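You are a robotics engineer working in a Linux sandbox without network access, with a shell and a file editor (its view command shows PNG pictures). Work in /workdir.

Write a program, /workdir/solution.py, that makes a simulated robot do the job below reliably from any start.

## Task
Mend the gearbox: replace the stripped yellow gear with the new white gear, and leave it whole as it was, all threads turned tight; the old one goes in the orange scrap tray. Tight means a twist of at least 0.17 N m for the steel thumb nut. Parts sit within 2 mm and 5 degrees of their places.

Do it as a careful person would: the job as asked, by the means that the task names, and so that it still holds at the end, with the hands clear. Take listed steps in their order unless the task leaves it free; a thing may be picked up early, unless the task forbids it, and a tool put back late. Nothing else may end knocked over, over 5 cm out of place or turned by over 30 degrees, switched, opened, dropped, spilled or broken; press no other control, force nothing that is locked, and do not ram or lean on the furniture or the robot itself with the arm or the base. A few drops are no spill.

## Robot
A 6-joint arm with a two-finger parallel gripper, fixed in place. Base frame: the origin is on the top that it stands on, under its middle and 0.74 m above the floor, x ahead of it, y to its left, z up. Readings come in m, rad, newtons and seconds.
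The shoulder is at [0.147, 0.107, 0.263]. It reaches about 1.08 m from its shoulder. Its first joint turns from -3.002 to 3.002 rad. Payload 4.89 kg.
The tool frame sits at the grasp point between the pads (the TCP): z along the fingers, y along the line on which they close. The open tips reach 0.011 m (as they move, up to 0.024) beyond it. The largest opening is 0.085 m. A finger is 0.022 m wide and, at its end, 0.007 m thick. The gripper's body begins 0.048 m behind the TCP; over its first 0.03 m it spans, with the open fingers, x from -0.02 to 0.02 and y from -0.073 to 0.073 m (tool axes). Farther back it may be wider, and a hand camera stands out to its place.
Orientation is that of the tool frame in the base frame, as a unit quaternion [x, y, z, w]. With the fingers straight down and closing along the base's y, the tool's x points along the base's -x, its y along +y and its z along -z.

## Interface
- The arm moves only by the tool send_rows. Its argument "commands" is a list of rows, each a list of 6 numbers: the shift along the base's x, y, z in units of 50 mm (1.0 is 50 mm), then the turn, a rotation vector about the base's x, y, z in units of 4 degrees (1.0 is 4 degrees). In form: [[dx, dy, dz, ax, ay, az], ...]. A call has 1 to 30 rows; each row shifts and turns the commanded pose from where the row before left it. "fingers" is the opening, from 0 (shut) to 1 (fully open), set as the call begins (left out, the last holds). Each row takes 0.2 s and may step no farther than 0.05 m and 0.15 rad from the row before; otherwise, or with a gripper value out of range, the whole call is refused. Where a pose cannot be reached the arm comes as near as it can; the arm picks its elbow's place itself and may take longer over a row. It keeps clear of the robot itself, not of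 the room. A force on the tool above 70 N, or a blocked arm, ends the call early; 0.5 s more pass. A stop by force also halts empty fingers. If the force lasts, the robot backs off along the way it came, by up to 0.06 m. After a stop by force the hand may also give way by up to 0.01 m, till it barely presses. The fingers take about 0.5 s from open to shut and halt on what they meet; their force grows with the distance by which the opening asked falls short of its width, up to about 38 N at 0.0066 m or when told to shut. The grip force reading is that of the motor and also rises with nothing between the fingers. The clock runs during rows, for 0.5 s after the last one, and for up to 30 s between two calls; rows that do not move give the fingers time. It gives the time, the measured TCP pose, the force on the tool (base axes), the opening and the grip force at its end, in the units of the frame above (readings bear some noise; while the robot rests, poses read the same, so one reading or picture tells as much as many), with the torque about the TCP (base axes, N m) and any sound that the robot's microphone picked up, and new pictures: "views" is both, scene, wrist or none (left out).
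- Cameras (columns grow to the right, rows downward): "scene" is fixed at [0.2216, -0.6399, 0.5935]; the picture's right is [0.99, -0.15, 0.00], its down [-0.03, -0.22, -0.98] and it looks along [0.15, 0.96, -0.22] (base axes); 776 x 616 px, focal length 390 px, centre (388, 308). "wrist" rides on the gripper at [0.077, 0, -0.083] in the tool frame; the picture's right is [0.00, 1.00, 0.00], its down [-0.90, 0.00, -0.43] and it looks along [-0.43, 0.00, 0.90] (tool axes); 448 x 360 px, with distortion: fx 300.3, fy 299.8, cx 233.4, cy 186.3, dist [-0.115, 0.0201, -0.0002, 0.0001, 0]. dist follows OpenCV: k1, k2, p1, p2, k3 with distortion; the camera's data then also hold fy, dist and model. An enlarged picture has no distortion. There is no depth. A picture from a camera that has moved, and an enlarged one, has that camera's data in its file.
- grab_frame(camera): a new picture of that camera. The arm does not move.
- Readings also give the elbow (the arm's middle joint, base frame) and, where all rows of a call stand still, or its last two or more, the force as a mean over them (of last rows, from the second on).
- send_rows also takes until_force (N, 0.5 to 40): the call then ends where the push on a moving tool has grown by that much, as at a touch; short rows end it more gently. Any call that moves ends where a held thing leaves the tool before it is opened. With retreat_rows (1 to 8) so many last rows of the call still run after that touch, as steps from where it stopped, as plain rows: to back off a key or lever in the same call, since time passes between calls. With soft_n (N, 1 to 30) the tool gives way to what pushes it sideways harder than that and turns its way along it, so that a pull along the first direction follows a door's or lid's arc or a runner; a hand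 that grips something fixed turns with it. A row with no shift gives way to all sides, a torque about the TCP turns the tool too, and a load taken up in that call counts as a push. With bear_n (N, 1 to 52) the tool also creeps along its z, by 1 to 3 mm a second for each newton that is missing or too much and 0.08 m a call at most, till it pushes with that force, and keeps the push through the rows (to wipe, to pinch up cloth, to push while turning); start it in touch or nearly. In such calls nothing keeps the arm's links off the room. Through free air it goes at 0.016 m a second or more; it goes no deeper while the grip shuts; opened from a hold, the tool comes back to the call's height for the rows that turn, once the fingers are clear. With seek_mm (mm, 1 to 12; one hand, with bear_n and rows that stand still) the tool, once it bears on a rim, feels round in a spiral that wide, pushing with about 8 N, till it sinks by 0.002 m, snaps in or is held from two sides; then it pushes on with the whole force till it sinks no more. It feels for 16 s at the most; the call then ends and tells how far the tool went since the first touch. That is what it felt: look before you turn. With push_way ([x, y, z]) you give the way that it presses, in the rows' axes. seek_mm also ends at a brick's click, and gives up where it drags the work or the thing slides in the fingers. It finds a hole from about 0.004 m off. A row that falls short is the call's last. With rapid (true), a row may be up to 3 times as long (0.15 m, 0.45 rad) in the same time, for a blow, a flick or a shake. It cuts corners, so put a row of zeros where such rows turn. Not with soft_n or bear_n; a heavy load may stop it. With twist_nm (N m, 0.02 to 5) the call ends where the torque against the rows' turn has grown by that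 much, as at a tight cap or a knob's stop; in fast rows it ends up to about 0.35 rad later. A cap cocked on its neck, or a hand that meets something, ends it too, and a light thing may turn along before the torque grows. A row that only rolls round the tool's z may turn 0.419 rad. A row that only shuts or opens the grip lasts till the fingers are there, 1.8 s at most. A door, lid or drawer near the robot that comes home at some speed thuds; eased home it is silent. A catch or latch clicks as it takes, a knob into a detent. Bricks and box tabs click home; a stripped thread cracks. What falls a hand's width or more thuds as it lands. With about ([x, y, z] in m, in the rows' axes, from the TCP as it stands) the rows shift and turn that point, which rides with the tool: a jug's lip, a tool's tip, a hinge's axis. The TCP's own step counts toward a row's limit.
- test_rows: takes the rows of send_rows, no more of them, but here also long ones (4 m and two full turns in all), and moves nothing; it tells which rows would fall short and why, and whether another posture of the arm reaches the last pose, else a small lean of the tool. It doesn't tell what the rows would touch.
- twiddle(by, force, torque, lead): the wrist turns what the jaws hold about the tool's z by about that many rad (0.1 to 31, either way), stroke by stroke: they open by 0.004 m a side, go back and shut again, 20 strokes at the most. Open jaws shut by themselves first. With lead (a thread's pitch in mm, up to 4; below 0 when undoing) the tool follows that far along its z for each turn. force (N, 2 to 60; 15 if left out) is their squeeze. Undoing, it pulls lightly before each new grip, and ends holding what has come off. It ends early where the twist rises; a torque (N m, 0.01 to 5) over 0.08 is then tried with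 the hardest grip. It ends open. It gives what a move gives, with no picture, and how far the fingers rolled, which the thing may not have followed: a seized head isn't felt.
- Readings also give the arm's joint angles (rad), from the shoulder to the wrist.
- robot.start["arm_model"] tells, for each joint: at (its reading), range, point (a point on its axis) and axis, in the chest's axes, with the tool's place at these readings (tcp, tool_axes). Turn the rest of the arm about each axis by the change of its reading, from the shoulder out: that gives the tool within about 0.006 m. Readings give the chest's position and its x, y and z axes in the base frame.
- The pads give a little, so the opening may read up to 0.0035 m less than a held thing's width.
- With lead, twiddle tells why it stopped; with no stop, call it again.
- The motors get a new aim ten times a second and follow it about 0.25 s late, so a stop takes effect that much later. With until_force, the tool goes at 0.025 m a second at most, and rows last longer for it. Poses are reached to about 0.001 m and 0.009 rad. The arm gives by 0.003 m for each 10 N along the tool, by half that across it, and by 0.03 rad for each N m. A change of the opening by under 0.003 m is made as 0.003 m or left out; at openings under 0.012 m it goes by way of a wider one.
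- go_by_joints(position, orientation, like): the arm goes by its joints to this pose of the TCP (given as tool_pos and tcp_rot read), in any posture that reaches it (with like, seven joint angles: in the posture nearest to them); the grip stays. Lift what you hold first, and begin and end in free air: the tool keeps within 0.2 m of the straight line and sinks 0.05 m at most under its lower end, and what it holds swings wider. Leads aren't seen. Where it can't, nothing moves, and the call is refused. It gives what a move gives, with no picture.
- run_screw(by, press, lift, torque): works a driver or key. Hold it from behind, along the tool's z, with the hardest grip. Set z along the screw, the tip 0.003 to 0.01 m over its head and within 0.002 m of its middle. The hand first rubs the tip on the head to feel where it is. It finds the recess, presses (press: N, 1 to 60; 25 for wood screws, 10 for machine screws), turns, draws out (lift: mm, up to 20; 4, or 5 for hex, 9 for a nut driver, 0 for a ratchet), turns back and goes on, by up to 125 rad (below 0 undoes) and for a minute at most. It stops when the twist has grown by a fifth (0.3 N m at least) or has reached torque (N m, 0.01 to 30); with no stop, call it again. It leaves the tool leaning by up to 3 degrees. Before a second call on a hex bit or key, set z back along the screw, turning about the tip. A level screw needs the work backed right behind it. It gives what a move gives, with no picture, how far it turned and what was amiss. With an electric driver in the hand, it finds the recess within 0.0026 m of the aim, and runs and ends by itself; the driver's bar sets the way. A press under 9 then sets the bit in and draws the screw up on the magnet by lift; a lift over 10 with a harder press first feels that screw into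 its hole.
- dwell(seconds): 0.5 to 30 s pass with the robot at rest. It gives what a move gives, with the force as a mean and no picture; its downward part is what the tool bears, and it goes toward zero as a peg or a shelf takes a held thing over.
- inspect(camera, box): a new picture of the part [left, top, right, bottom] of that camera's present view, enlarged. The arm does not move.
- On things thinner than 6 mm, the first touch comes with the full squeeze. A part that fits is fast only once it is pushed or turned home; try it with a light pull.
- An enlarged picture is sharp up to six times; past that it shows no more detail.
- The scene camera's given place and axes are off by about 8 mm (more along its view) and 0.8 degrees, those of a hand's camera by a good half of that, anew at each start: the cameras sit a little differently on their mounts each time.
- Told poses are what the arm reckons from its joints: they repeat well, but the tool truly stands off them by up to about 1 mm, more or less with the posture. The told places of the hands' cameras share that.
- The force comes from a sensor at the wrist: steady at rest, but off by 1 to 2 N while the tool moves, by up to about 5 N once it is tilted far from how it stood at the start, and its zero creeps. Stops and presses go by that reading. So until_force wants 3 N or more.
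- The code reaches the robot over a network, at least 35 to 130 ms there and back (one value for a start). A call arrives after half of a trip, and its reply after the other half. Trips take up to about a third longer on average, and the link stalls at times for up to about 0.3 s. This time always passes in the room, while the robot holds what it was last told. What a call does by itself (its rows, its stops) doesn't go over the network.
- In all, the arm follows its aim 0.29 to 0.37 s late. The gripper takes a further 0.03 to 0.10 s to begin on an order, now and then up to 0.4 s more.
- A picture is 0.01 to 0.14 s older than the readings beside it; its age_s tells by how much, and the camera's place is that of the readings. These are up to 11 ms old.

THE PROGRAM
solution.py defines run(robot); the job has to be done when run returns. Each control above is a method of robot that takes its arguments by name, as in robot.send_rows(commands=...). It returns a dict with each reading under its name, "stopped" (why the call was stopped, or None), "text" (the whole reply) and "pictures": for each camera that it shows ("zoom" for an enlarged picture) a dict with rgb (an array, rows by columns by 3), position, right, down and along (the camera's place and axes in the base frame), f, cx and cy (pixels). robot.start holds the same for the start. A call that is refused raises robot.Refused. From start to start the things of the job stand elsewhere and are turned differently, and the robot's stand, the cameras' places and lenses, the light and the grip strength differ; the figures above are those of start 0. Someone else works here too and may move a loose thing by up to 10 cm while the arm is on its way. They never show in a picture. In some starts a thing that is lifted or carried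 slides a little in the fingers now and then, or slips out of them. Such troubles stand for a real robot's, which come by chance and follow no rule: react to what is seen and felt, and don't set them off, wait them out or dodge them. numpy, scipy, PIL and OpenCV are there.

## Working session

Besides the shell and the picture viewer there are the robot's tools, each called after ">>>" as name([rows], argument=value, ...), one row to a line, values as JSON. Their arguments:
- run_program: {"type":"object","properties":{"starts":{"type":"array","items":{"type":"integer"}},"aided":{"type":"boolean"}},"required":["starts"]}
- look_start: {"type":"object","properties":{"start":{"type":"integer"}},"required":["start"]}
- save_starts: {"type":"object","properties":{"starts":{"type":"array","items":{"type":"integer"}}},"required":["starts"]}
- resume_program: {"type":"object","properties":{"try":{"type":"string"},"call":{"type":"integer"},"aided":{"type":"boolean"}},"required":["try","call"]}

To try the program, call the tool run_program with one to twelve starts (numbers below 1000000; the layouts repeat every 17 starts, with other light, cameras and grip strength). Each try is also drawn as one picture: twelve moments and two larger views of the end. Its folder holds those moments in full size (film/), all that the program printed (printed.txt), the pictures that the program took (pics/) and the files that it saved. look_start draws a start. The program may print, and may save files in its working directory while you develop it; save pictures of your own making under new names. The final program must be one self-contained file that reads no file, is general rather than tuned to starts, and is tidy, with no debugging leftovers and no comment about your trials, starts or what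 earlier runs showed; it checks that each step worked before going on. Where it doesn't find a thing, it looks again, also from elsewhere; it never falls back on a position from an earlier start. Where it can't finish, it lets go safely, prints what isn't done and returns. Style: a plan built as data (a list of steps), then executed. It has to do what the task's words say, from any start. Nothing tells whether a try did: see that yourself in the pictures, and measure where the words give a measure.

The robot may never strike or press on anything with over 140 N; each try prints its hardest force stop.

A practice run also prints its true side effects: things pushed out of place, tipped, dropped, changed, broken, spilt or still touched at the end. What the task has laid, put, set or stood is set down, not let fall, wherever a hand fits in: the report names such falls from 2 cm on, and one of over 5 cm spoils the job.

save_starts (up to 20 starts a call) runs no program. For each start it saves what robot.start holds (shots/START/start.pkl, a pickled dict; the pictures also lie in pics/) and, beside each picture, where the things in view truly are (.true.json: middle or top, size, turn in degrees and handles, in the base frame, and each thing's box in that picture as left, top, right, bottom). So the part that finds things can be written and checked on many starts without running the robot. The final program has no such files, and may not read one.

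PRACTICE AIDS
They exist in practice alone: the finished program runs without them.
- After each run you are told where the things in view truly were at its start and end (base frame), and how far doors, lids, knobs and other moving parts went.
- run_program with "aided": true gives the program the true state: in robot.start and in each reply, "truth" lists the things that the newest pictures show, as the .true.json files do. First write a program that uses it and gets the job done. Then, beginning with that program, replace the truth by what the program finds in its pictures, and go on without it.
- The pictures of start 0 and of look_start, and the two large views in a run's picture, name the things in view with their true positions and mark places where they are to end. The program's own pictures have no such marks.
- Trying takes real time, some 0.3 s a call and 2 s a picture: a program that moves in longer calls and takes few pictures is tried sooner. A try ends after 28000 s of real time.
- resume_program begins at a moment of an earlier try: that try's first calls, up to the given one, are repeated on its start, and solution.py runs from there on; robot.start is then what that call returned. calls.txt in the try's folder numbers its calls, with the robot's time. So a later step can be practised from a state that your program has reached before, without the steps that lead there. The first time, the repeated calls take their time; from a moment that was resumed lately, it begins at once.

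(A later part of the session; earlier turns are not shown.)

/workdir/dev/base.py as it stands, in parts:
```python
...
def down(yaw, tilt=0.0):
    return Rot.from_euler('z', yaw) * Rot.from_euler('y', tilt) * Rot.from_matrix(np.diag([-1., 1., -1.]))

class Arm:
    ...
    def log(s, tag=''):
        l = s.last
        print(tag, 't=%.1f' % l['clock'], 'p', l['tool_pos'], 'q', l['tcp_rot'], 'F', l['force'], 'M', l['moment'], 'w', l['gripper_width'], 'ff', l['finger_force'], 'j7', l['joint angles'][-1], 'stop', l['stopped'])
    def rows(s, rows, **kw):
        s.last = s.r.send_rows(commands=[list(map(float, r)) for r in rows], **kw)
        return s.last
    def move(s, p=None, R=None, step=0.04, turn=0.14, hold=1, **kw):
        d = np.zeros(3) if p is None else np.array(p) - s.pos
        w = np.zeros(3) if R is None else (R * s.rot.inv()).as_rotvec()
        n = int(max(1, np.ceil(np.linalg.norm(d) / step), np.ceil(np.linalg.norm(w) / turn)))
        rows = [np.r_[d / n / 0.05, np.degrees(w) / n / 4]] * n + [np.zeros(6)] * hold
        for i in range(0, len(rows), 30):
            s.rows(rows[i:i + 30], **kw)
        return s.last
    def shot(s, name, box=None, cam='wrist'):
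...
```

```bash
cd /workdir; ls -R runs/004_start0 | head -70; cat runs/004_start0/calls.txt; cat > dev/mont.py <<'EOF'
import sys
from PIL import Image, ImageDraw
out, cols, scale = sys.argv[1], int(sys.argv[2]), float(sys.argv[3])
fs = sys.argv[4:]
ims = [Image.open(f).convert('RGB') for f in fs]
w = int(max(i.width for i in ims) * scale); h = int(max(i.height for i in ims) * scale)
W = Image.new('RGB', (w * cols, h * ((len(ims) + cols - 1) // cols)))
for k, (im, f) in enumerate(zip(ims, fs)):
    im = im.resize((int(im.width * scale), int(im.height * scale)), Image.LANCZOS)
    ImageDraw.Draw(im).text((3, 3), '/'.join(f.split('/')[-2:]), fill=(255, 255, 0))
    W.paste(im, ((k % cols) * w, (k // cols) * h))
W.save(out)
EOF
cd runs/004_start0; python3 ../../dev/mont.py ../../v/a.png 3 1.5 $(find . -name top0.png -o -name top0_z.png -o -name 'side*.png' -o -name 'low_z.png' | sort);  python3 ../../dev/mont.py ../../v/b.png 2 1.6 $(find . -name 'leaf_*.png' | sort)
```

```text
runs/004_start0:
calls.txt
film
film.png
leaf.pkl
leaf.png
leaf_a.pkl
leaf_a.png
leaf_b.pkl
leaf_b.png
leaf_c.pkl
leaf_c.png
leaf_d.pkl
leaf_d.png
low.pkl
low.png
low_z.pkl
low_z.png
pics
printed.txt
side.pkl
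side.png
side_z.pkl
side_z.png
side_z2.pkl
side_z2.png
solution.py
top0.pkl
top0.png
top0_z.pkl
top0_z.png

runs/004_start0/film:
00_0s.png
01_0s.png
02_6s.png
03_6s.png
04_6s.png
05_6s.png
06_12s.png
07_12s.png
08_12s.png
09_12s.png
10_12s.png
11_12s.png

runs/004_start0/pics:
000_scene.json
000_scene.png
000_wrist.json
000_wrist.png
002_wrist.json
002_wrist.png
003_zoom.json
003_zoom.png
006_wrist.json
006_wrist.png
007_zoom.json
007_zoom.png
008_zoom.json
008_zoom.png
011_wrist.json
011_wrist.png
012_zoom.json
012_zoom.png
015_wrist.json
015_wrist.png
016_zoom.json
016_zoom.png
017_zoom.json
1 2.3 s send_rows
2 2.4 s grab_frame
3 2.5 s inspect
4 5.8 s send_rows
5 5.8 s grab_frame
6 5.9 s inspect
7 6.0 s inspect
8 7.5 s send_rows
9 9.6 s send_rows
10 9.6 s grab_frame
11 9.7 s inspect
12 11.6 s send_rows
13 11.6 s grab_frame
14 11.7 s inspect
15 11.8 s inspect
16 11.9 s inspect
17 12.0 s inspect
```

View /workdir/v/a.png

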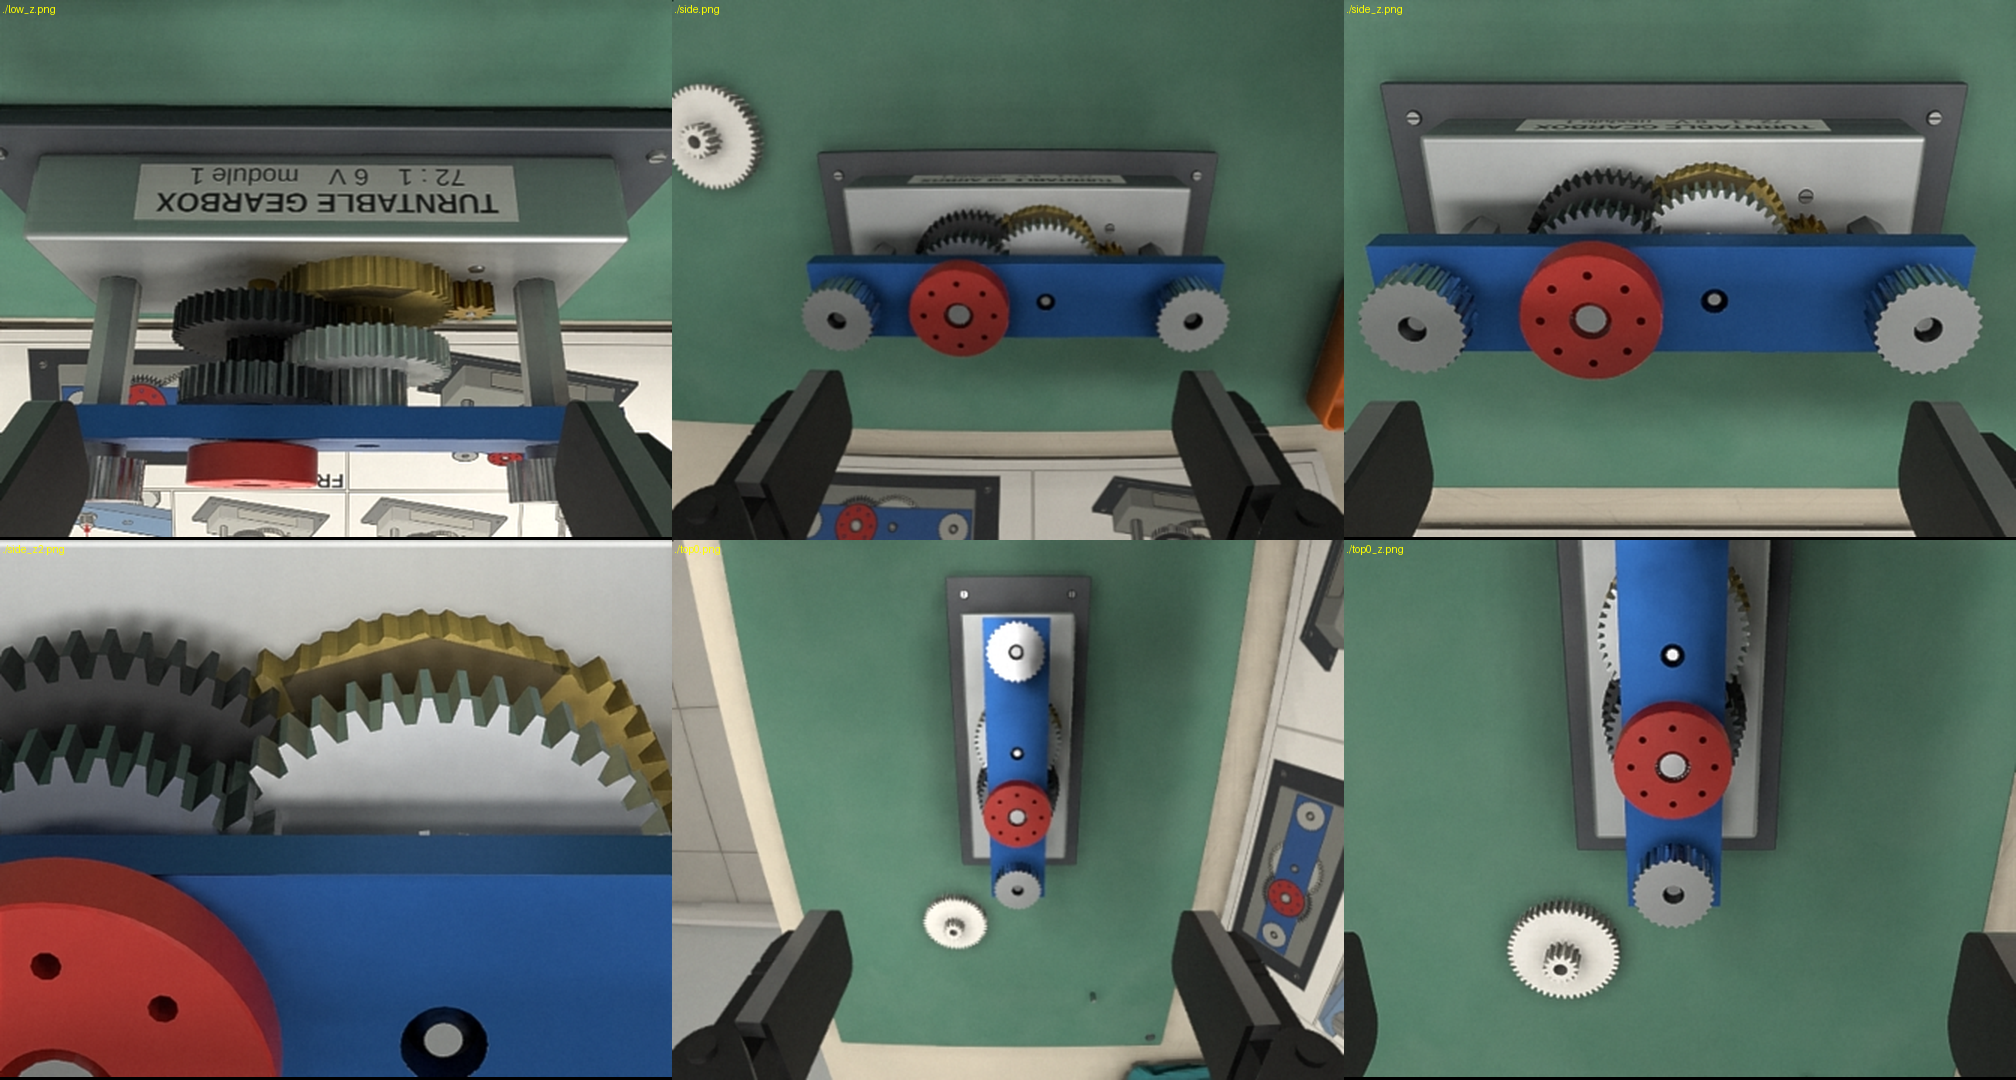

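View /workdir/v/b.png

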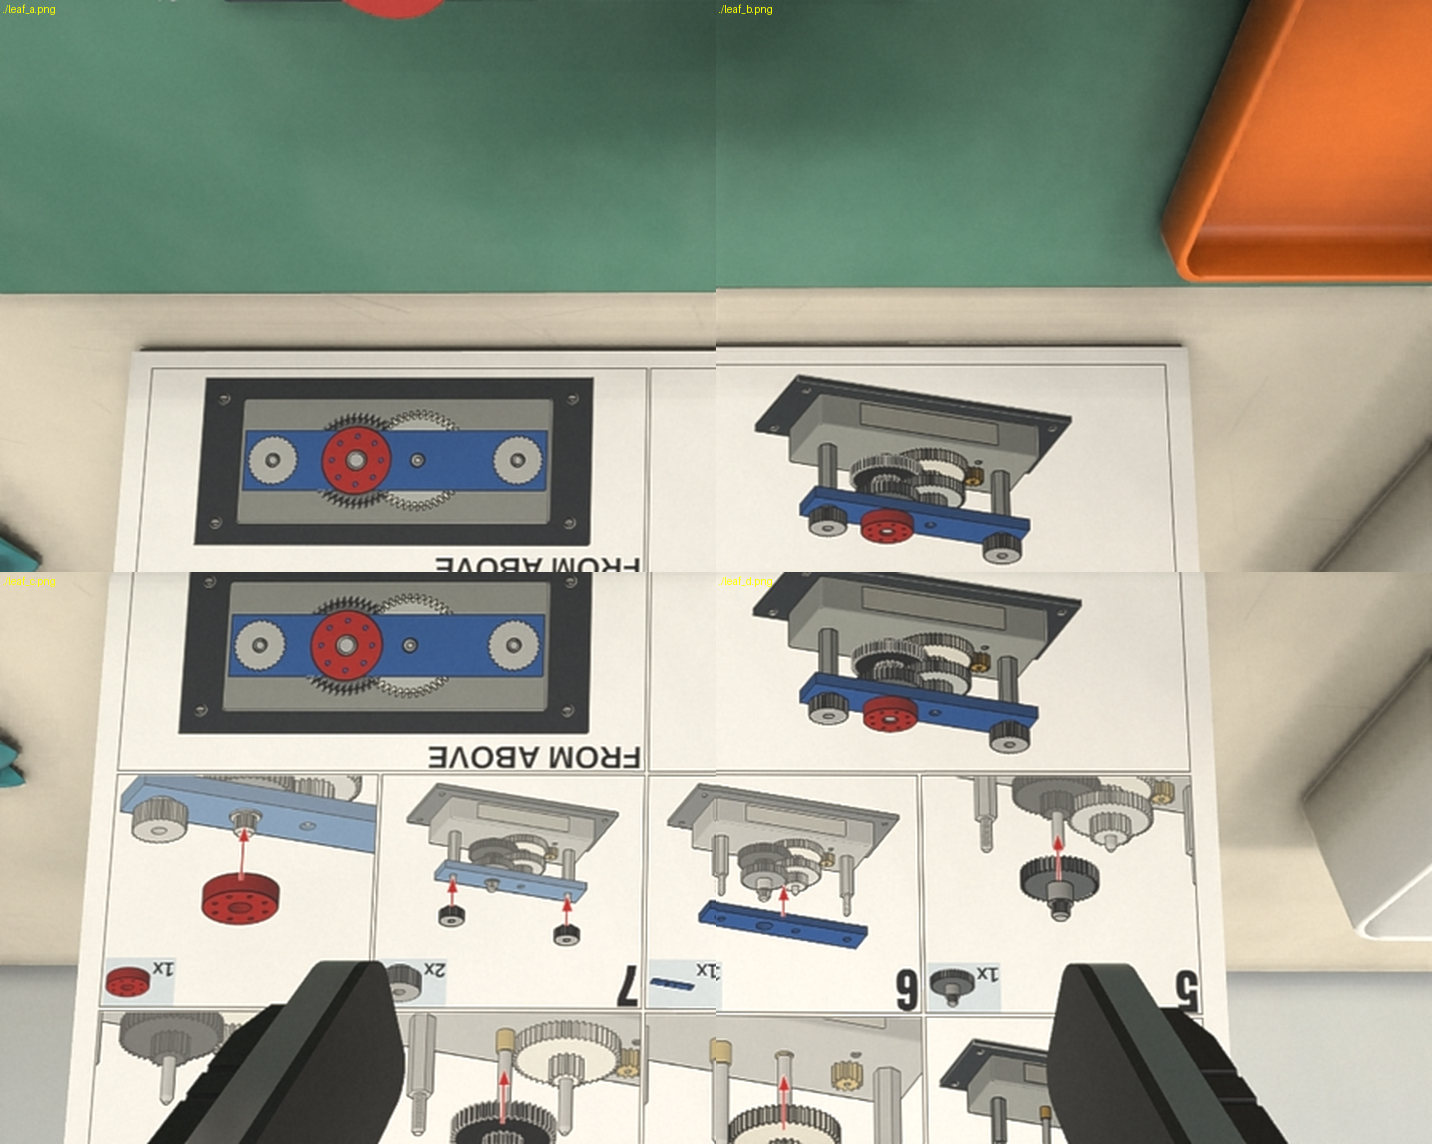

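```bash
cd /workdir; grep -o '"name": "new white gear"[^}]*' shots/4/pics/000_scene.true.json; cat dev/base.py > solution.py; cat >> solution.py <<'EOF'

def run(robot):
    a = Arm(robot)
    a.move([0.536, 0.13, 0.25], down(np.pi/2, -0.95)); a.log('leaf')
    a.shot('leaf')
    for i,(x,y) in enumerate([(60,90),(170,90),(280,90),(60,170),(170,170),(280,170)]):
        a.shot('leaf_%d'%i, [x, y, x+125, y+100])
    a.move([0.545, -0.02, 0.2], down(0)); a.log('park')
    for w in (0.0, 0.024, 0.047, 0.065):
        a.move([0.545, -0.02, 0.042], down(0), fingers=w/0.085, hold=3); a.log('w')
        a.rows([[0,0,-0.02,0,0,0]]*25, until_force=4); a.log('touch')
        a.last = robot.dwell(seconds=0.5); a.log('rest')
        a.move([0.545, -0.02, 0.042], down(0))
    a.move([0.545, -0.02, 0.15], down(0), fingers=0.05/0.085)
    a.move([0.564, 0.095, 0.15], down(0))
    a.move([0.564, 0.095, 0.1115], down(0), hold=2); a.log('at disc')
    a.shot('disc0')
    a.rows([[0]*6]*4, fingers=0); a.log('grip')
    for i in range(8):
        a.rows([[0,0,0.03,0,0,0]]+[[0]*6]*2); a.log('pull'); 
    print(a.last['text'])
    a.move([0.564, 0.095, 0.14], down(0), hold=2); a.log('up')
    a.shot('disc1'); a.shot('disc1z',[133,150,333,310])
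    a.move([0.564, -0.02, 0.14], down(0), hold=2); a.log('up')
    a.move([0.564, -0.02, 0.04], down(0), hold=2); a.log('down')
    a.rows([[0,0,-0.02,0,0,0]]*25, until_force=4); a.log('touch')
    a.rows([[0]*6]*3, fingers=0.05/0.085); a.log('open')
    a.move([0.564, -0.02, 0.15], down(0), hold=2, fingers=0.04/0.085); a.log('up')
    a.move([0.485, 0.095, 0.15], down(0))
    a.shot('nut0')
    a.move([0.485, 0.095, 0.114], down(0), hold=2); a.log('at nut')
    for i in range(4):
        a.last = robot.twiddle(by=-12, force=30, lead=-1.0); print(a.last['text'])
        a.shot('nut_%d'%i,[133,170,333,330])
        if a.last['finger_force']>5: break
EOF
```

```text
"name": "new white gear", "centre": [0.864, 0.122, 0.015], "size": [0.047, 0.047, 0.018], "yaw": 55.0, "tilt": 15, "foot_top_z": [-0.002, 0.032], "box": [414, 213, 431, 222]
```

>>> run_program(starts=[0], aided=true)

```text
start 0: the program ran to its end; ended at 257 s after 57 calls; force stops 0; side effects: gear nut0 is still touched; picture: runs/005_start0/film.png
truly, at the start (base frame, m): new white gear middle [0.695, 0.044, 0.017], turned 160.0 degrees; black gear middle [0.564, 0.095, 0.059], turned 0.0 degrees; aluminium gear middle [0.534, 0.095, 0.068], turned 0.0 degrees; steel output gear middle [0.564, 0.095, 0.082], turned 0.0 degrees; blue gear cover middle [0.545, 0.095, 0.082], turned 0.0 degrees; red output disc middle [0.564, 0.095, 0.092], turned 0.0 degrees; steel thumb nut middle [0.485, 0.095, 0.093], turned 0.0 degrees; steel thumb nut middle [0.605, 0.095, 0.093], turned 0.0 degrees; stripped yellow gear middle [0.534, 0.095, 0.05], turned 0.0 degrees; gear scrap top [0.305, 0.165, 0.012], turned 0.0 degrees; gearbox housing middle [0.545, 0.095, 0.053], turned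 0.0 degrees; green work board middle [0.545, 0.075, 0.009], turned 0.0 degrees
truly, at the end (base frame, m): new white gear middle [0.695, 0.044, 0.017], turned 160.0 degrees; black gear middle [0.563, 0.095, 0.059], turned 0.0 degrees; aluminium gear middle [0.533, 0.095, 0.068], turned 0.0 degrees; steel output gear middle [0.563, 0.095, 0.082], turned 0.0 degrees; blue gear cover middle [0.544, 0.095, 0.082], turned 0.0 degrees; red output disc middle [0.564, -0.02, 0.013], turned 0.0 degrees; steel thumb nut middle [0.484, 0.095, 0.104], turned 151.0 degrees; steel thumb nut middle [0.604, 0.095, 0.093], turned 0.0 degrees; stripped yellow gear middle [0.533, 0.095, 0.05], turned 0.0 degrees; gear scrap top [0.305, 0.165, 0.012], turned 0.0 degrees; gearbox housing middle [0.544, 0.095, 0.053], turned 0.0 degrees; green work board middle [0.545, 0.075, 0.009], turned 0.0 degrees; orange scrap tray middle [0.305, 0.165, 0.021], turned 0.0 degrees; gearbox leaflet middle [0.536, 0.359, 0.133], turned 0.0 degrees
0194, 0.0334] q [0.002, 1.0, 0.001, -0.001] F [1.4, 1.1, -0.1] M [-0.16, 0.16, 0.01] w 0.034 ff 37.8 j7 -0.305 stop stopped in row 9: the force on the tool changed by as much as was asked; the commanded pose now lies on the row's line, as far along as the tool got
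open t=62.0 p [0.5637, -0.0194, 0.0333] q [0.002, 1.0, 0.001, -0.001] F [1.3, 1.0, -0.4] M [-0.14, 0.18, 0.02] w 0.05 ff 0.1 j7 -0.305 stop None
up t=63.6 p [0.5639, -0.0205, 0.15] q [-0.002, 1.0, 0.001, -0.001] F [1.0, 0.5, -0.8] M [-0.06, 0.14, -0.02] w 0.04 ff 0.0 j7 -0.316 stop None
at nut t=66.7 p [0.4851, 0.0948, 0.1145] q [0.002, 1.0, -0.001, 0.0] F [0.7, 1.4, 0.3] M [-0.19, 0.1, 0.0] w 0.04 ff 0.0 j7 -0.087 stop None
clock: 118.6
tool_pos: [0.4845, 0.0954, 0.1162]
tcp_rot: [0.959, -0.285, -0.003, -0.001]
force: [0.1, 0.3, -0.2]
mean force: [0.27, 0.43, -0.12]
moment: [-0.05, 0.02, -0.01]
gripper_width: 0.0352
finger_force: 0.0
joint angles: [-0.094, 0.209, 0.0, 2.316, 2.52, 1.567, -2.658]
elbow: [0.149, -0.0009, 0.679]
chest position: [0.0001, -0.0001, 0.263]
chest axes: [[1.0, 0.0, 0.0], [0.0, 1.0, 0.0], [0.0, 0.0, 1.0]]
fingers rolled: -12.008
strokes: 5
clock: 178.6
tool_pos: [0.4846, 0.0958, 0.1175]
tcp_rot: [0.838, -0.545, -0.002, 0.004]
force: [-0.1, 1.5, 0.1]
mean force: [0.0, 1.51, 0.19]
moment: [-0.22, -0.01, -0.01]
gripper_width: 0.0352
finger_force: 0.1
joint angles: [-0.087, 0.208, 0.0, 2.313, 2.513, 1.576, -2.075]
elbow: [0.148, -0.001, 0.6789]
chest position: [0.0001, -0.0001, 0.263]
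chest axes: [[1.0, 0.0, 0.0], [0.0, 1.0, 0.0], [0.0, 0.0, 1.0]]
fingers rolled: -12.008
strokes: 5
clock: 238.4
tool_pos: [0.484, 0.0954, 0.1193]
tcp_rot: [-0.649, 0.76, -0.005, -0.002]
force: [-0.2, 1.7, -0.2]
mean force: [0.09, 1.88, -0.34]
moment: [-0.25, -0.03, 0.0]
gripper_width: 0.0352
finger_force: 0.0
joint angles: [-0.087, 0.201, 0.0, 2.32, 2.524, 1.58, -1.499]
elbow: [0.145, -0.0001, 0.6801]
chest position: [0.0001, -0.0001, 0.263]
chest axes: [[1.0, 0.0, 0.0], [0.0, 1.0, 0.0], [0.0, 0.0, 1.0]]
fingers rolled: -12.008
strokes: 5
clock: 256.6
tool_pos: [0.4837, 0.0957, 0.1244]
tcp_rot: [0.969, -0.249, 0.004, 0.0]
force: [0.6, 0.9, -1.2]
moment: [-0.14, 0.09, -0.01]
gripper_width: 0.0236
finger_force: 37.7
joint angles: [-0.089, 0.185, 0.0, 2.32, 2.513, 1.574, -2.73]
elbow: [0.1381, 0.0001, 0.681]
chest position: [0.0001, -0.0001, 0.263]
chest axes: [[1.0, 0.0, 0.0], [0.0, 1.0, 0.0], [0.0, 0.0, 1.0]]
fingers rolled: -4.363
strokes: 2
stopped: it has come off its thread and is still held
```

```bash
cd /workdir/runs/005_start0; head -60 printed.txt | cut -c1-190; python3 ../../dev/mont.py ../../v/a.png 3 1.4 leaf_?.png; python3 ../../dev/mont.py ../../v/b.png 3 1.3 disc*.png nut*.png
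```

```text
leaf t=3.5 p [0.5362, 0.1293, 0.2506] q [-0.628, 0.629, 0.324, 0.323] F [-0.3, -2.8, -0.8] M [0.35, 0.02, -0.07] w 0.0852 ff 0.1 j7 -2.231 stop None
park t=7.8 p [0.5451, -0.0204, 0.1998] q [-0.003, 1.0, -0.002, 0.002] F [1.0, 1.0, 0.3] M [-0.13, 0.15, 0.0] w 0.0852 ff 0.0 j7 -0.326 stop None
w t=9.8 p [0.5454, -0.0192, 0.0427] q [0.002, 1.0, 0.004, -0.001] F [0.4, 0.5, -0.1] M [-0.07, 0.04, 0.01] w 0.0 ff 30.8 j7 -0.319 stop None
touch t=13.2 p [0.5455, -0.0194, 0.0316] q [0.002, 1.0, 0.004, -0.001] F [0.2, -0.1, 0.6] M [0.01, 0.01, 0.01] w 0.0 ff 30.3 j7 -0.319 stop stopped in row 14: the force on the tool changed b
rest t=14.2 p [0.5455, -0.0194, 0.0316] q [0.002, 1.0, 0.004, -0.001] F [0.4, -0.1, 0.7] M [0.0, 0.04, 0.01] w 0.0 ff 31.1 j7 -0.319 stop None
w t=16.8 p [0.545, -0.0204, 0.0416] q [-0.003, 1.0, -0.001, -0.001] F [0.5, 0.4, -1.3] M [-0.06, 0.07, 0.0] w 0.024 ff 0.1 j7 -0.326 stop None
touch t=19.9 p [0.5455, -0.0195, 0.0317] q [-0.003, 1.0, -0.001, -0.001] F [0.1, 1.0, 0.0] M [-0.12, 0.03, 0.01] w 0.024 ff 0.1 j7 -0.325 stop stopped in row 13: the force on the tool change
rest t=20.9 p [0.5455, -0.0195, 0.0317] q [-0.003, 1.0, -0.001, -0.001] F [0.2, 1.0, 0.4] M [-0.12, 0.02, 0.01] w 0.024 ff 0.2 j7 -0.325 stop None
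w t=23.5 p [0.5455, -0.0204, 0.0417] q [-0.003, 1.0, 0.003, -0.002] F [0.6, 1.1, -0.5] M [-0.15, 0.08, -0.01] w 0.0468 ff 0.1 j7 -0.33 stop None
touch t=27.2 p [0.5457, -0.0197, 0.0295] q [-0.003, 1.0, 0.003, -0.002] F [-0.1, 0.7, 0.6] M [-0.07, 0.01, 0.01] w 0.0468 ff 0.1 j7 -0.328 stop stopped in row 16: the force on the tool chang
rest t=28.3 p [0.5458, -0.0197, 0.0295] q [-0.003, 1.0, 0.003, -0.002] F [0.0, 0.7, 0.0] M [-0.08, 0.05, 0.0] w 0.0468 ff 0.0 j7 -0.328 stop None
w t=30.8 p [0.5454, -0.0209, 0.0419] q [0.002, 1.0, -0.002, 0.002] F [-0.3, 0.3, -0.4] M [-0.04, -0.04, -0.01] w 0.0648 ff 0.0 j7 -0.318 stop None
touch t=35.1 p [0.5453, -0.021, 0.0257] q [0.002, 1.0, -0.001, 0.002] F [0.6, 0.6, 0.7] M [-0.12, 0.07, 0.01] w 0.0648 ff 0.0 j7 -0.319 stop stopped in row 19: the force on the tool changed 
rest t=36.2 p [0.5453, -0.0209, 0.0257] q [0.002, 1.0, -0.002, 0.002] F [0.9, 0.9, 0.6] M [-0.17, 0.07, -0.01] w 0.0648 ff 0.0 j7 -0.319 stop None
at disc t=41.5 p [0.5634, 0.0944, 0.1122] q [0.002, 1.0, 0.001, 0.001] F [1.1, 0.0, 0.4] M [0.0, 0.16, 0.0] w 0.05 ff 0.0 j7 -0.077 stop None
grip t=43.2 p [0.5634, 0.0946, 0.1124] q [0.002, 1.0, 0.002, 0.001] F [1.2, 1.6, 1.4] M [-0.04, 0.17, 0.01] w 0.034 ff 37.8 j7 -0.077 stop None
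pull t=44.5 p [0.5637, 0.0946, 0.1131] q [0.002, 1.0, 0.001, 0.001] F [0.7, 1.1, 0.2] M [-0.14, 0.12, 0.0] w 0.034 ff 37.8 j7 -0.075 stop None
pull t=45.7 p [0.5636, 0.0946, 0.1149] q [0.002, 1.0, 0.001, 0.001] F [0.3, 1.7, -0.4] M [-0.24, 0.05, -0.01] w 0.034 ff 37.9 j7 -0.075 stop None
pull t=47.0 p [0.5635, 0.0946, 0.116] q [0.002, 1.0, 0.001, 0.001] F [0.5, 1.7, -0.3] M [-0.24, 0.08, -0.01] w 0.034 ff 37.8 j7 -0.075 stop None
pull t=48.3 p [0.5637, 0.0948, 0.1179] q [0.002, 1.0, 0.001, 0.001] F [0.9, 0.9, -0.7] M [-0.13, 0.12, -0.01] w 0.034 ff 37.4 j7 -0.075 stop None
pull t=49.5 p [0.5636, 0.0946, 0.1187] q [0.002, 1.0, 0.001, 0.001] F [0.4, 1.3, -0.8] M [-0.17, 0.06, -0.01] w 0.034 ff 37.6 j7 -0.075 stop None
pull t=50.8 p [0.5636, 0.0947, 0.1209] q [0.002, 1.0, 0.001, 0.001] F [0.1, 1.0, -0.9] M [-0.14, 0.0, -0.01] w 0.034 ff 38.3 j7 -0.075 stop None
pull t=52.1 p [0.5634, 0.0947, 0.1218] q [0.002, 1.0, 0.001, 0.001] F [0.2, 1.0, -0.9] M [-0.14, 0.03, -0.02] w 0.034 ff 38.3 j7 -0.075 stop None
pull t=53.4 p [0.5634, 0.0948, 0.1239] q [0.002, 1.0, 0.001, 0.001] F [0.2, 0.2, -1.4] M [-0.02, 0.03, -0.02] w 0.034 ff 38.0 j7 -0.075 stop None
clock: 53.4
tool_pos: [0.5634, 0.0948, 0.1239]
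tcp_rot: [0.002, 1.0, 0.001, 0.001]
force: [0.2, 0.2, -1.4]
mean force: [0.04, 0.28, -1.08]
moment: [-0.02, 0.03, -0.02]
gripper_width: 0.034
finger_force: 38.0
joint angles: [-0.08, 0.335, 0.0, 2.101, 2.44, 1.569, -0.075]
elbow: [0.2002, -0.004, 0.6641]
joints allow a turn about the tool's z of: [3.142, -2.967]
chest position: [0.0001, -0.0001, 0.263]
chest axes: [[1.0, 0.0, 0.0], [0.0, 1.0, 0.0], [0.0, 0.0, 1.0]]
up t=54.6 p [0.5643, 0.0946, 0.1398] q [-0.002, 1.0, -0.002, -0.003] F [0.4, 0.2, -0.3] M [-0.03, 0.06, -0.01] w 0.034 ff 38.0 j7 -0.079 stop None
up t=56.5 p [0.5643, -0.0196, 0.1408] q [0.002, 1.0, 0.0, 0.003] F [0.3, 1.3, -0.2] M [-0.18, 0.06, -0.01] w 0.034 ff 38.1 j7 -0.305 stop None
down t=58.2 p [0.5638, -0.0196, 0.0399] q [0.002, 1.0, 0.001, -0.001] F [0.0, 0.6, -0.1] M [-0.08, 0.0, 0.02] w 0.034 ff 37.9 j7 -0.305 stop None
touch t=60.5 p [0.5638, -0.0194, 0.0334] q [0.002, 1.0, 0.001, -0.001] F [1.4, 1.1, -0.1] M [-0.16, 0.16, 0.01] w 0.034 ff 37.8 j7 -0.305 stop stopped in row 9: the force on the tool changed
open t=62.0 p [0.5637, -0.0194, 0.0333] q [0.002, 1.0, 0.001, -0.001] F [1.3, 1.0, -0.4] M [-0.14, 0.18, 0.02] w 0.05 ff 0.1 j7 -0.305 stop None
up t=63.6 p [0.5639, -0.0205, 0.15] q [-0.002, 1.0, 0.001, -0.001] F [1.0, 0.5, -0.8] M [-0.06, 0.14, -0.02] w 0.04 ff 0.0 j7 -0.316 stop None
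at nut t=66.7 p [0.4851, 0.0948, 0.1145] q [0.002, 1.0, -0.001, 0.0] F [0.7, 1.4, 0.3] M [-0.19, 0.1, 0.0] w 0.04 ff 0.0 j7 -0.087 stop None
clock: 118.6
tool_pos: [0.4845, 0.0954, 0.1162]
tcp_rot: [0.959, -0.285, -0.003, -0.001]
force: [0.1, 0.3, -0.2]
mean force: [0.27, 0.43, -0.12]
moment: [-0.05, 0.02, -0.01]
gripper_width: 0.0352
finger_force: 0.0
joint angles: [-0.094, 0.209, 0.0, 2.316, 2.52, 1.567, -2.658]
elbow: [0.149, -0.0009, 0.679]
chest position: [0.0001, -0.0001, 0.263]
chest axes: [[1.0, 0.0, 0.0], [0.0, 1.0, 0.0], [0.0, 0.0, 1.0]]
fingers rolled: -12.008
strokes: 5
clock: 178.6
tool_pos: [0.4846, 0.0958, 0.1175]
```

View /workdir/v/a.png

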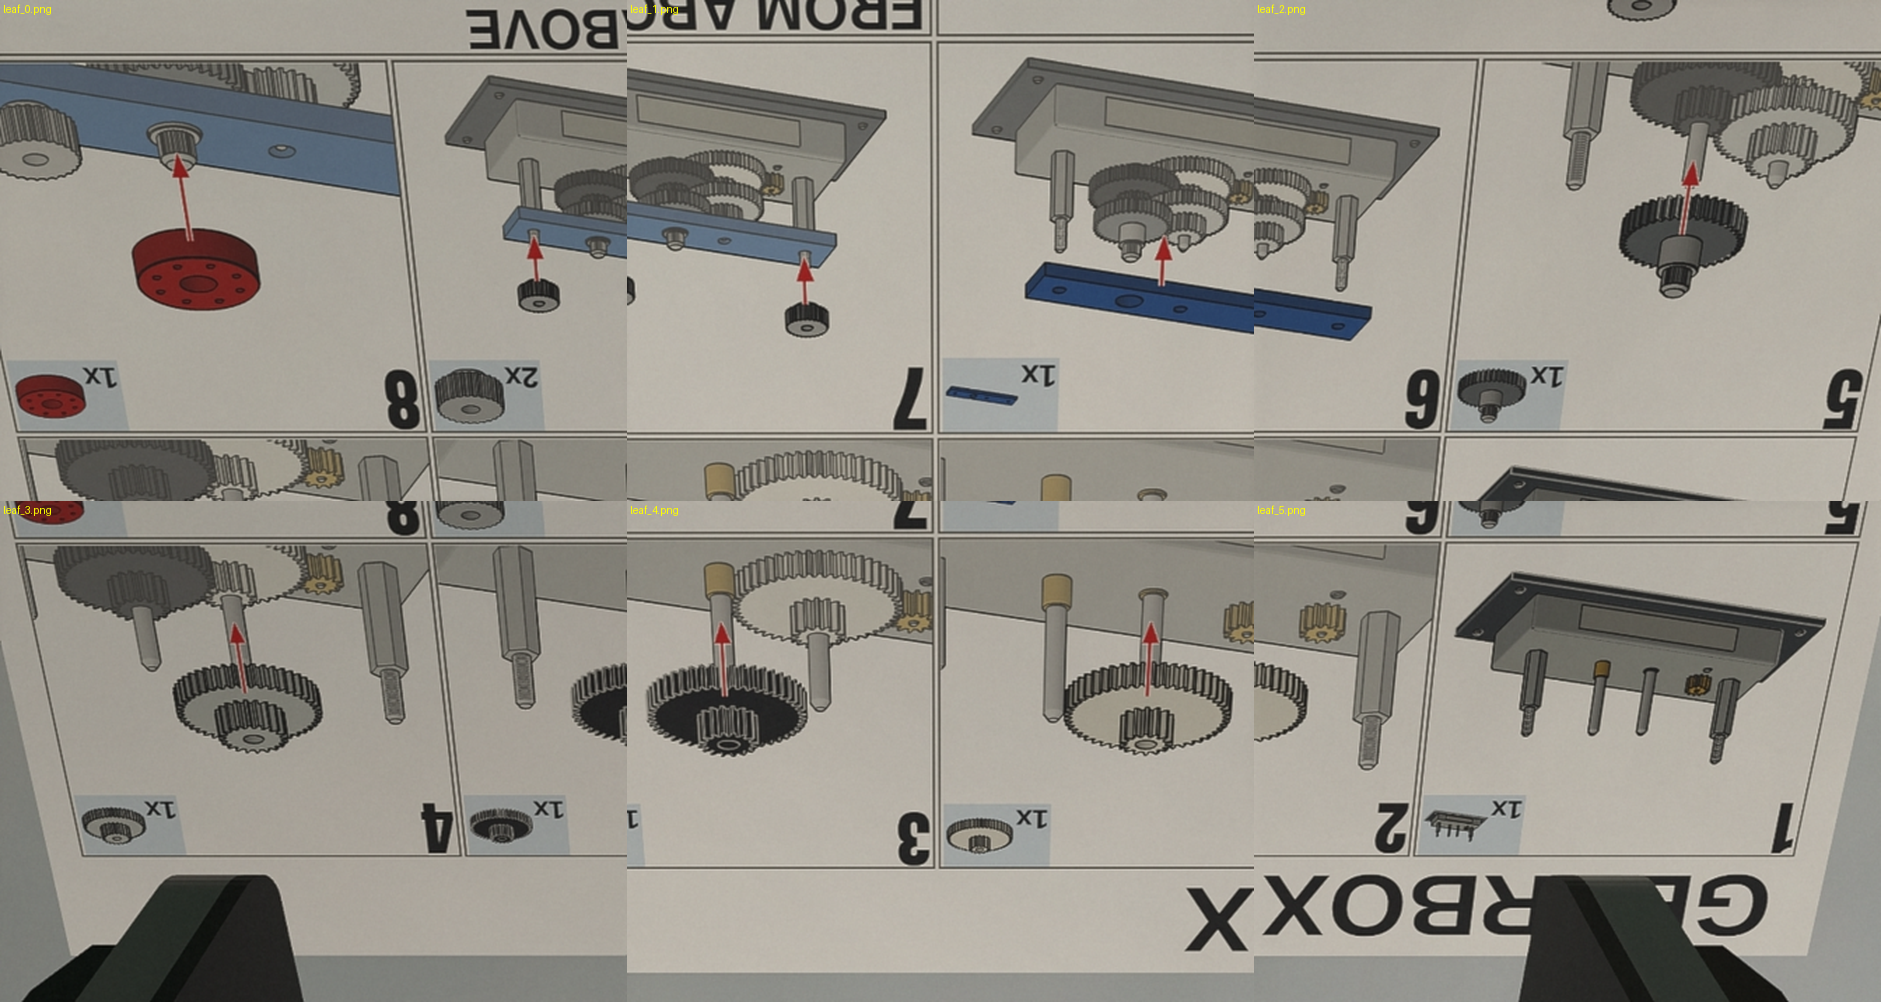

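View /workdir/v/b.png

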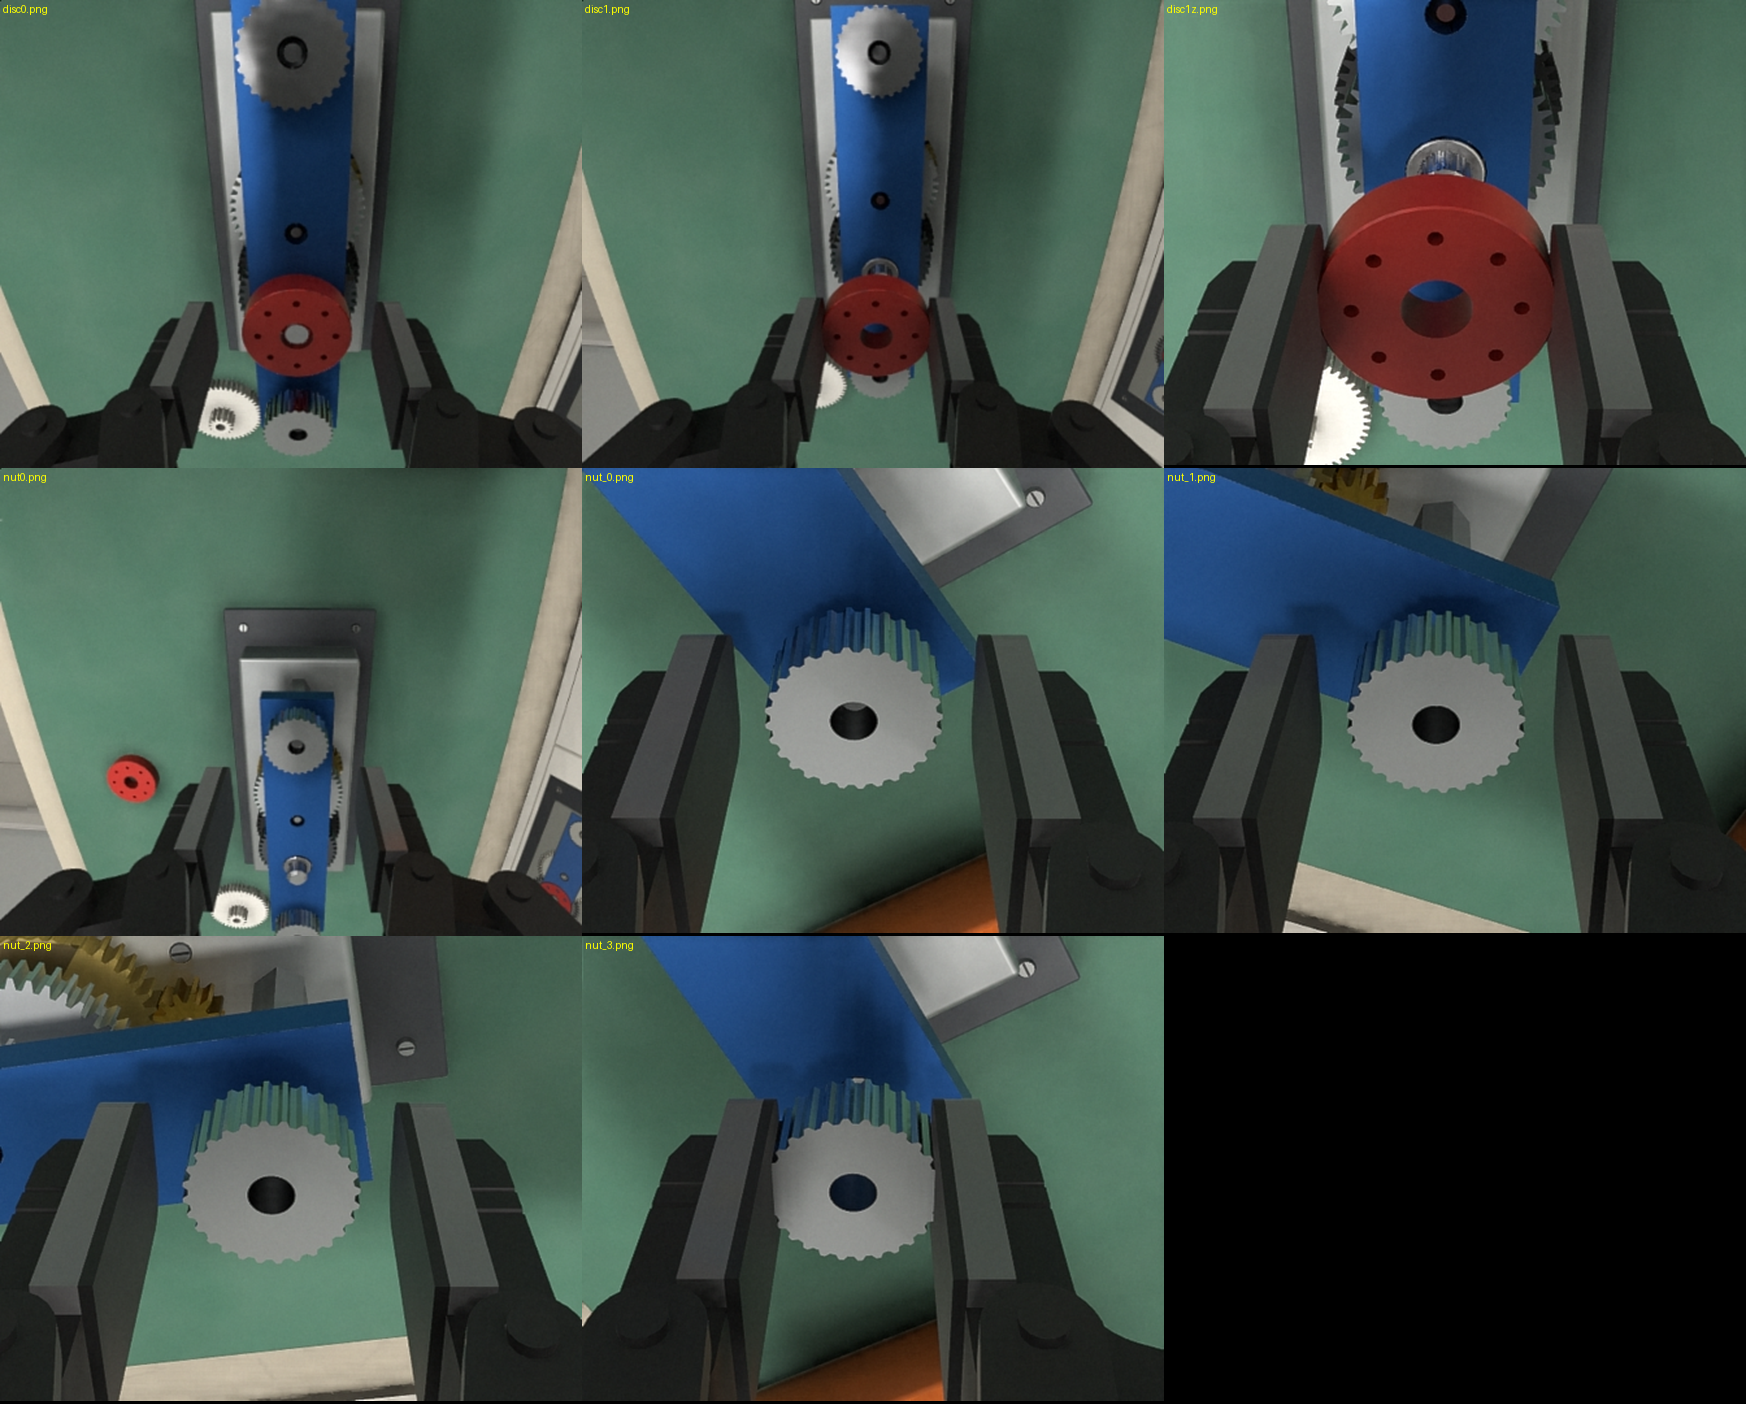

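```bash
cd /workdir; tail -3 runs/005_start0/calls.txt; cat > dev/base.py <<'EOF'
import numpy as np, cv2, pickle, time
from scipy.spatial.transform import Rotation as Rot

def down(yaw, tilt=0.0):
    return Rot.from_euler('z', yaw) * Rot.from_euler('y', tilt) * Rot.from_matrix(np.diag([-1., 1., -1.]))

def reach(w):
    return 0.0105 + np.sqrt(0.05715**2 - (w/2 - 0.0049)**2) - 0.04385

class Arm:
    def __init__(s, robot):
        s.r = robot; s.last = robot.start; s.n = 0; s.sync()
    def sync(s):
        s.cp = s.pos; s.cr = s.rot
    @property
    def pos(s): return np.array(s.last['tool_pos'])
    @property
    def rot(s): return Rot.from_quat(s.last['tcp_rot'])
    def log(s, tag=''):
        l = s.last
        e = (s.rot * down(0).inv()).as_rotvec()
        print(tag, 't=%.1f' % l['clock'], 'p', np.round(s.pos*1e3,1), 'r', np.round(np.degrees(e),2), 'F', l.get('mean force', l['force']), 'M', l['moment'], 'w', l['gripper_width'], 'ff', l['finger_force'], 'stop', (l['stopped'] or '')[:150], [x for x in l['text'].split('\n') if 'sound' in x or 'hear' in x or 'seek' in x])
    def rows(s, rows, **kw):
        s.last = s.r.send_rows(commands=[list(map(float, r)) for r in rows], **kw)
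        if s.last['stopped'] or 'bear_n' in kw or 'soft_n' in kw: s.sync()
        else:
            for r in rows:
                s.cp = s.cp + np.array(r[:3]) * .05; s.cr = Rot.from_rotvec(np.radians(4) * np.array(r[3:], float)) * s.cr
        return s.last
    def move(s, p=None, R=None, step=0.04, turn=0.14, hold=1, **kw):
        d = np.zeros(3) if p is None else np.array(p) - s.cp
        w = np.zeros(3) if R is None else (R * s.cr.inv()).as_rotvec()
        n = int(max(1, np.ceil(np.linalg.norm(d) / step), np.ceil(np.linalg.norm(w) / turn)))
        rows = [np.r_[d / n / 0.05, np.degrees(w) / n / 4]] * n + [np.zeros(6)] * hold
        for i in range(0, len(rows), 30):
            s.rows(rows[i:i + 30], **kw)
            if s.last['stopped']: break
        return s.last
    def fine(s, p, R, n=4, tol=0.0002, g=0.7, verbose=False, **kw):
        s.move(p, R, **kw)
        for i in range(n):
            d = np.array(p) - s.pos; w = (R * s.rot.inv()).as_rotvec()
            if verbose: print('   fine', np.round(d*1e3,2), np.round(np.degrees(w),2))
            if np.abs(d[:2]).max() < tol and np.abs(w).max() < 0.003: break
            s.rows([np.r_[g * d / 0.05, g * np.degrees(w) / 4], np.zeros(6)])
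        s.sync_off = s.cp - s.pos
    def shot(s, name, box=None, cam='wrist'):
        if box is None:
            r = s.r.grab_frame(camera=cam); p = r['pictures'][cam]
        else:
            r = s.r.inspect(camera=cam, box=[int(b) for b in box]); p = r['pictures']['zoom']
        pickle.dump({'pic': p, 'pos': s.pos, 'quat': s.last['tcp_rot'], 'truth': r.get('truth'), 'w': s.last['gripper_width']}, open(name + '.pkl', 'wb'))
        cv2.imwrite(name + '.png', p['rgb'][..., ::-1])
        return p
EOF
cat dev/base.py > solution.py; cat >> solution.py <<'EOF'

def run(robot):
    a = Arm(robot)
    def park(name, x, y, z, w):
        a.move(a.cp * [1,1,0] + [0,0,0.15], None)
        a.move([x, y, 0.15], down(0)); a.shot(name+'_hand'); a.shot(name+'_handz', [143,170,323,314])
        a.move([x, y, z+0.006]); a.log('low')
        a.rows([[0,0,-0.02,0,0,0]]*25, until_force=4); a.log('touch')
        a.rows([[0]*6]*3, fingers=min(1,(w+0.012)/0.085))
        a.move([x, y, 0.15], down(0))
    park('nut0', 0.50, -0.04, 0.034, 0.024)
    a.fine([0.604, 0.095, 0.15], down(0), verbose=True)
    a.fine([0.604, 0.095, 0.114], down(0), verbose=True); a.log('at nut')
    for i in range(3):
        a.last = robot.twiddle(by=-31, force=30, lead=-1.0); a.log('tw'); print(a.last['text'].split('\n')[-3:]); a.sync()
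        if a.last['finger_force']>5: break
    park('nut1', 0.63, -0.04, 0.034, 0.024)
    a.move([0.544, 0.095, 0.15], down(0), fingers=0.045/0.085); a.shot('cover0')
    a.fine([0.544, 0.095, 0.101], down(0), verbose=True); a.log('at cover')
    a.rows([[0]*6]*4, fingers=0); a.log('grip')
    for i in range(5):
        a.rows([[0,0,0.04,0,0,0]]*2+[[0]*6]*2); a.log('pull')
    park('cover', 0.40, 0.0, 0.031, 0.03)
    for name, x, zb, d, px, py in (('steel', 0.563, 0.068, 0.039, 0.69, -0.04), ('alu', 0.533, 0.059, 0.043, 0.76, -0.04), ('black', 0.563, 0.050, 0.045, 0.76, 0.04), ('yellow', 0.533, 0.041, 0.047, 0.76, 0.12)):
        a.move([x, 0.095, 0.15], down(0), fingers=(d+0.016)/0.085); a.shot(name+'0'); a.shot(name+'0z', [153,120,313,248])
        a.fine([x, 0.095, zb + 0.002 + reach(d)], down(0), verbose=True); a.log('at '+name)
        a.rows([[0]*6]*4, fingers=0); a.log('grip')
        for i in range(3):
            a.rows([[0,0,0.05,0,0,0]]*2+[[0]*6]*2); a.log('pull')
        park(name, px, py, 0.01 + reach(d), d)
    k = 0
    for yaw, tilt, z in ((0,0,.15), (1.57,0,.15), (-1.57,0,.15), (1.57,-.6,.13), (0,.45,.17), (2.6,0,.15)):
        R = down(yaw, tilt)
        a.move(np.array([0.545, 0.095, z]), R, fingers=1, hold=2)
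        a.shot('bare%d' % k); a.shot('bare%dz' % k, [113,90,353,282]); k += 1
    a.move(np.array([0.545, 0.095, .15]), down(0))
EOF
```

```text
55 238.5 s inspect
56 256.6 s twiddle
57 256.7 s inspect
```

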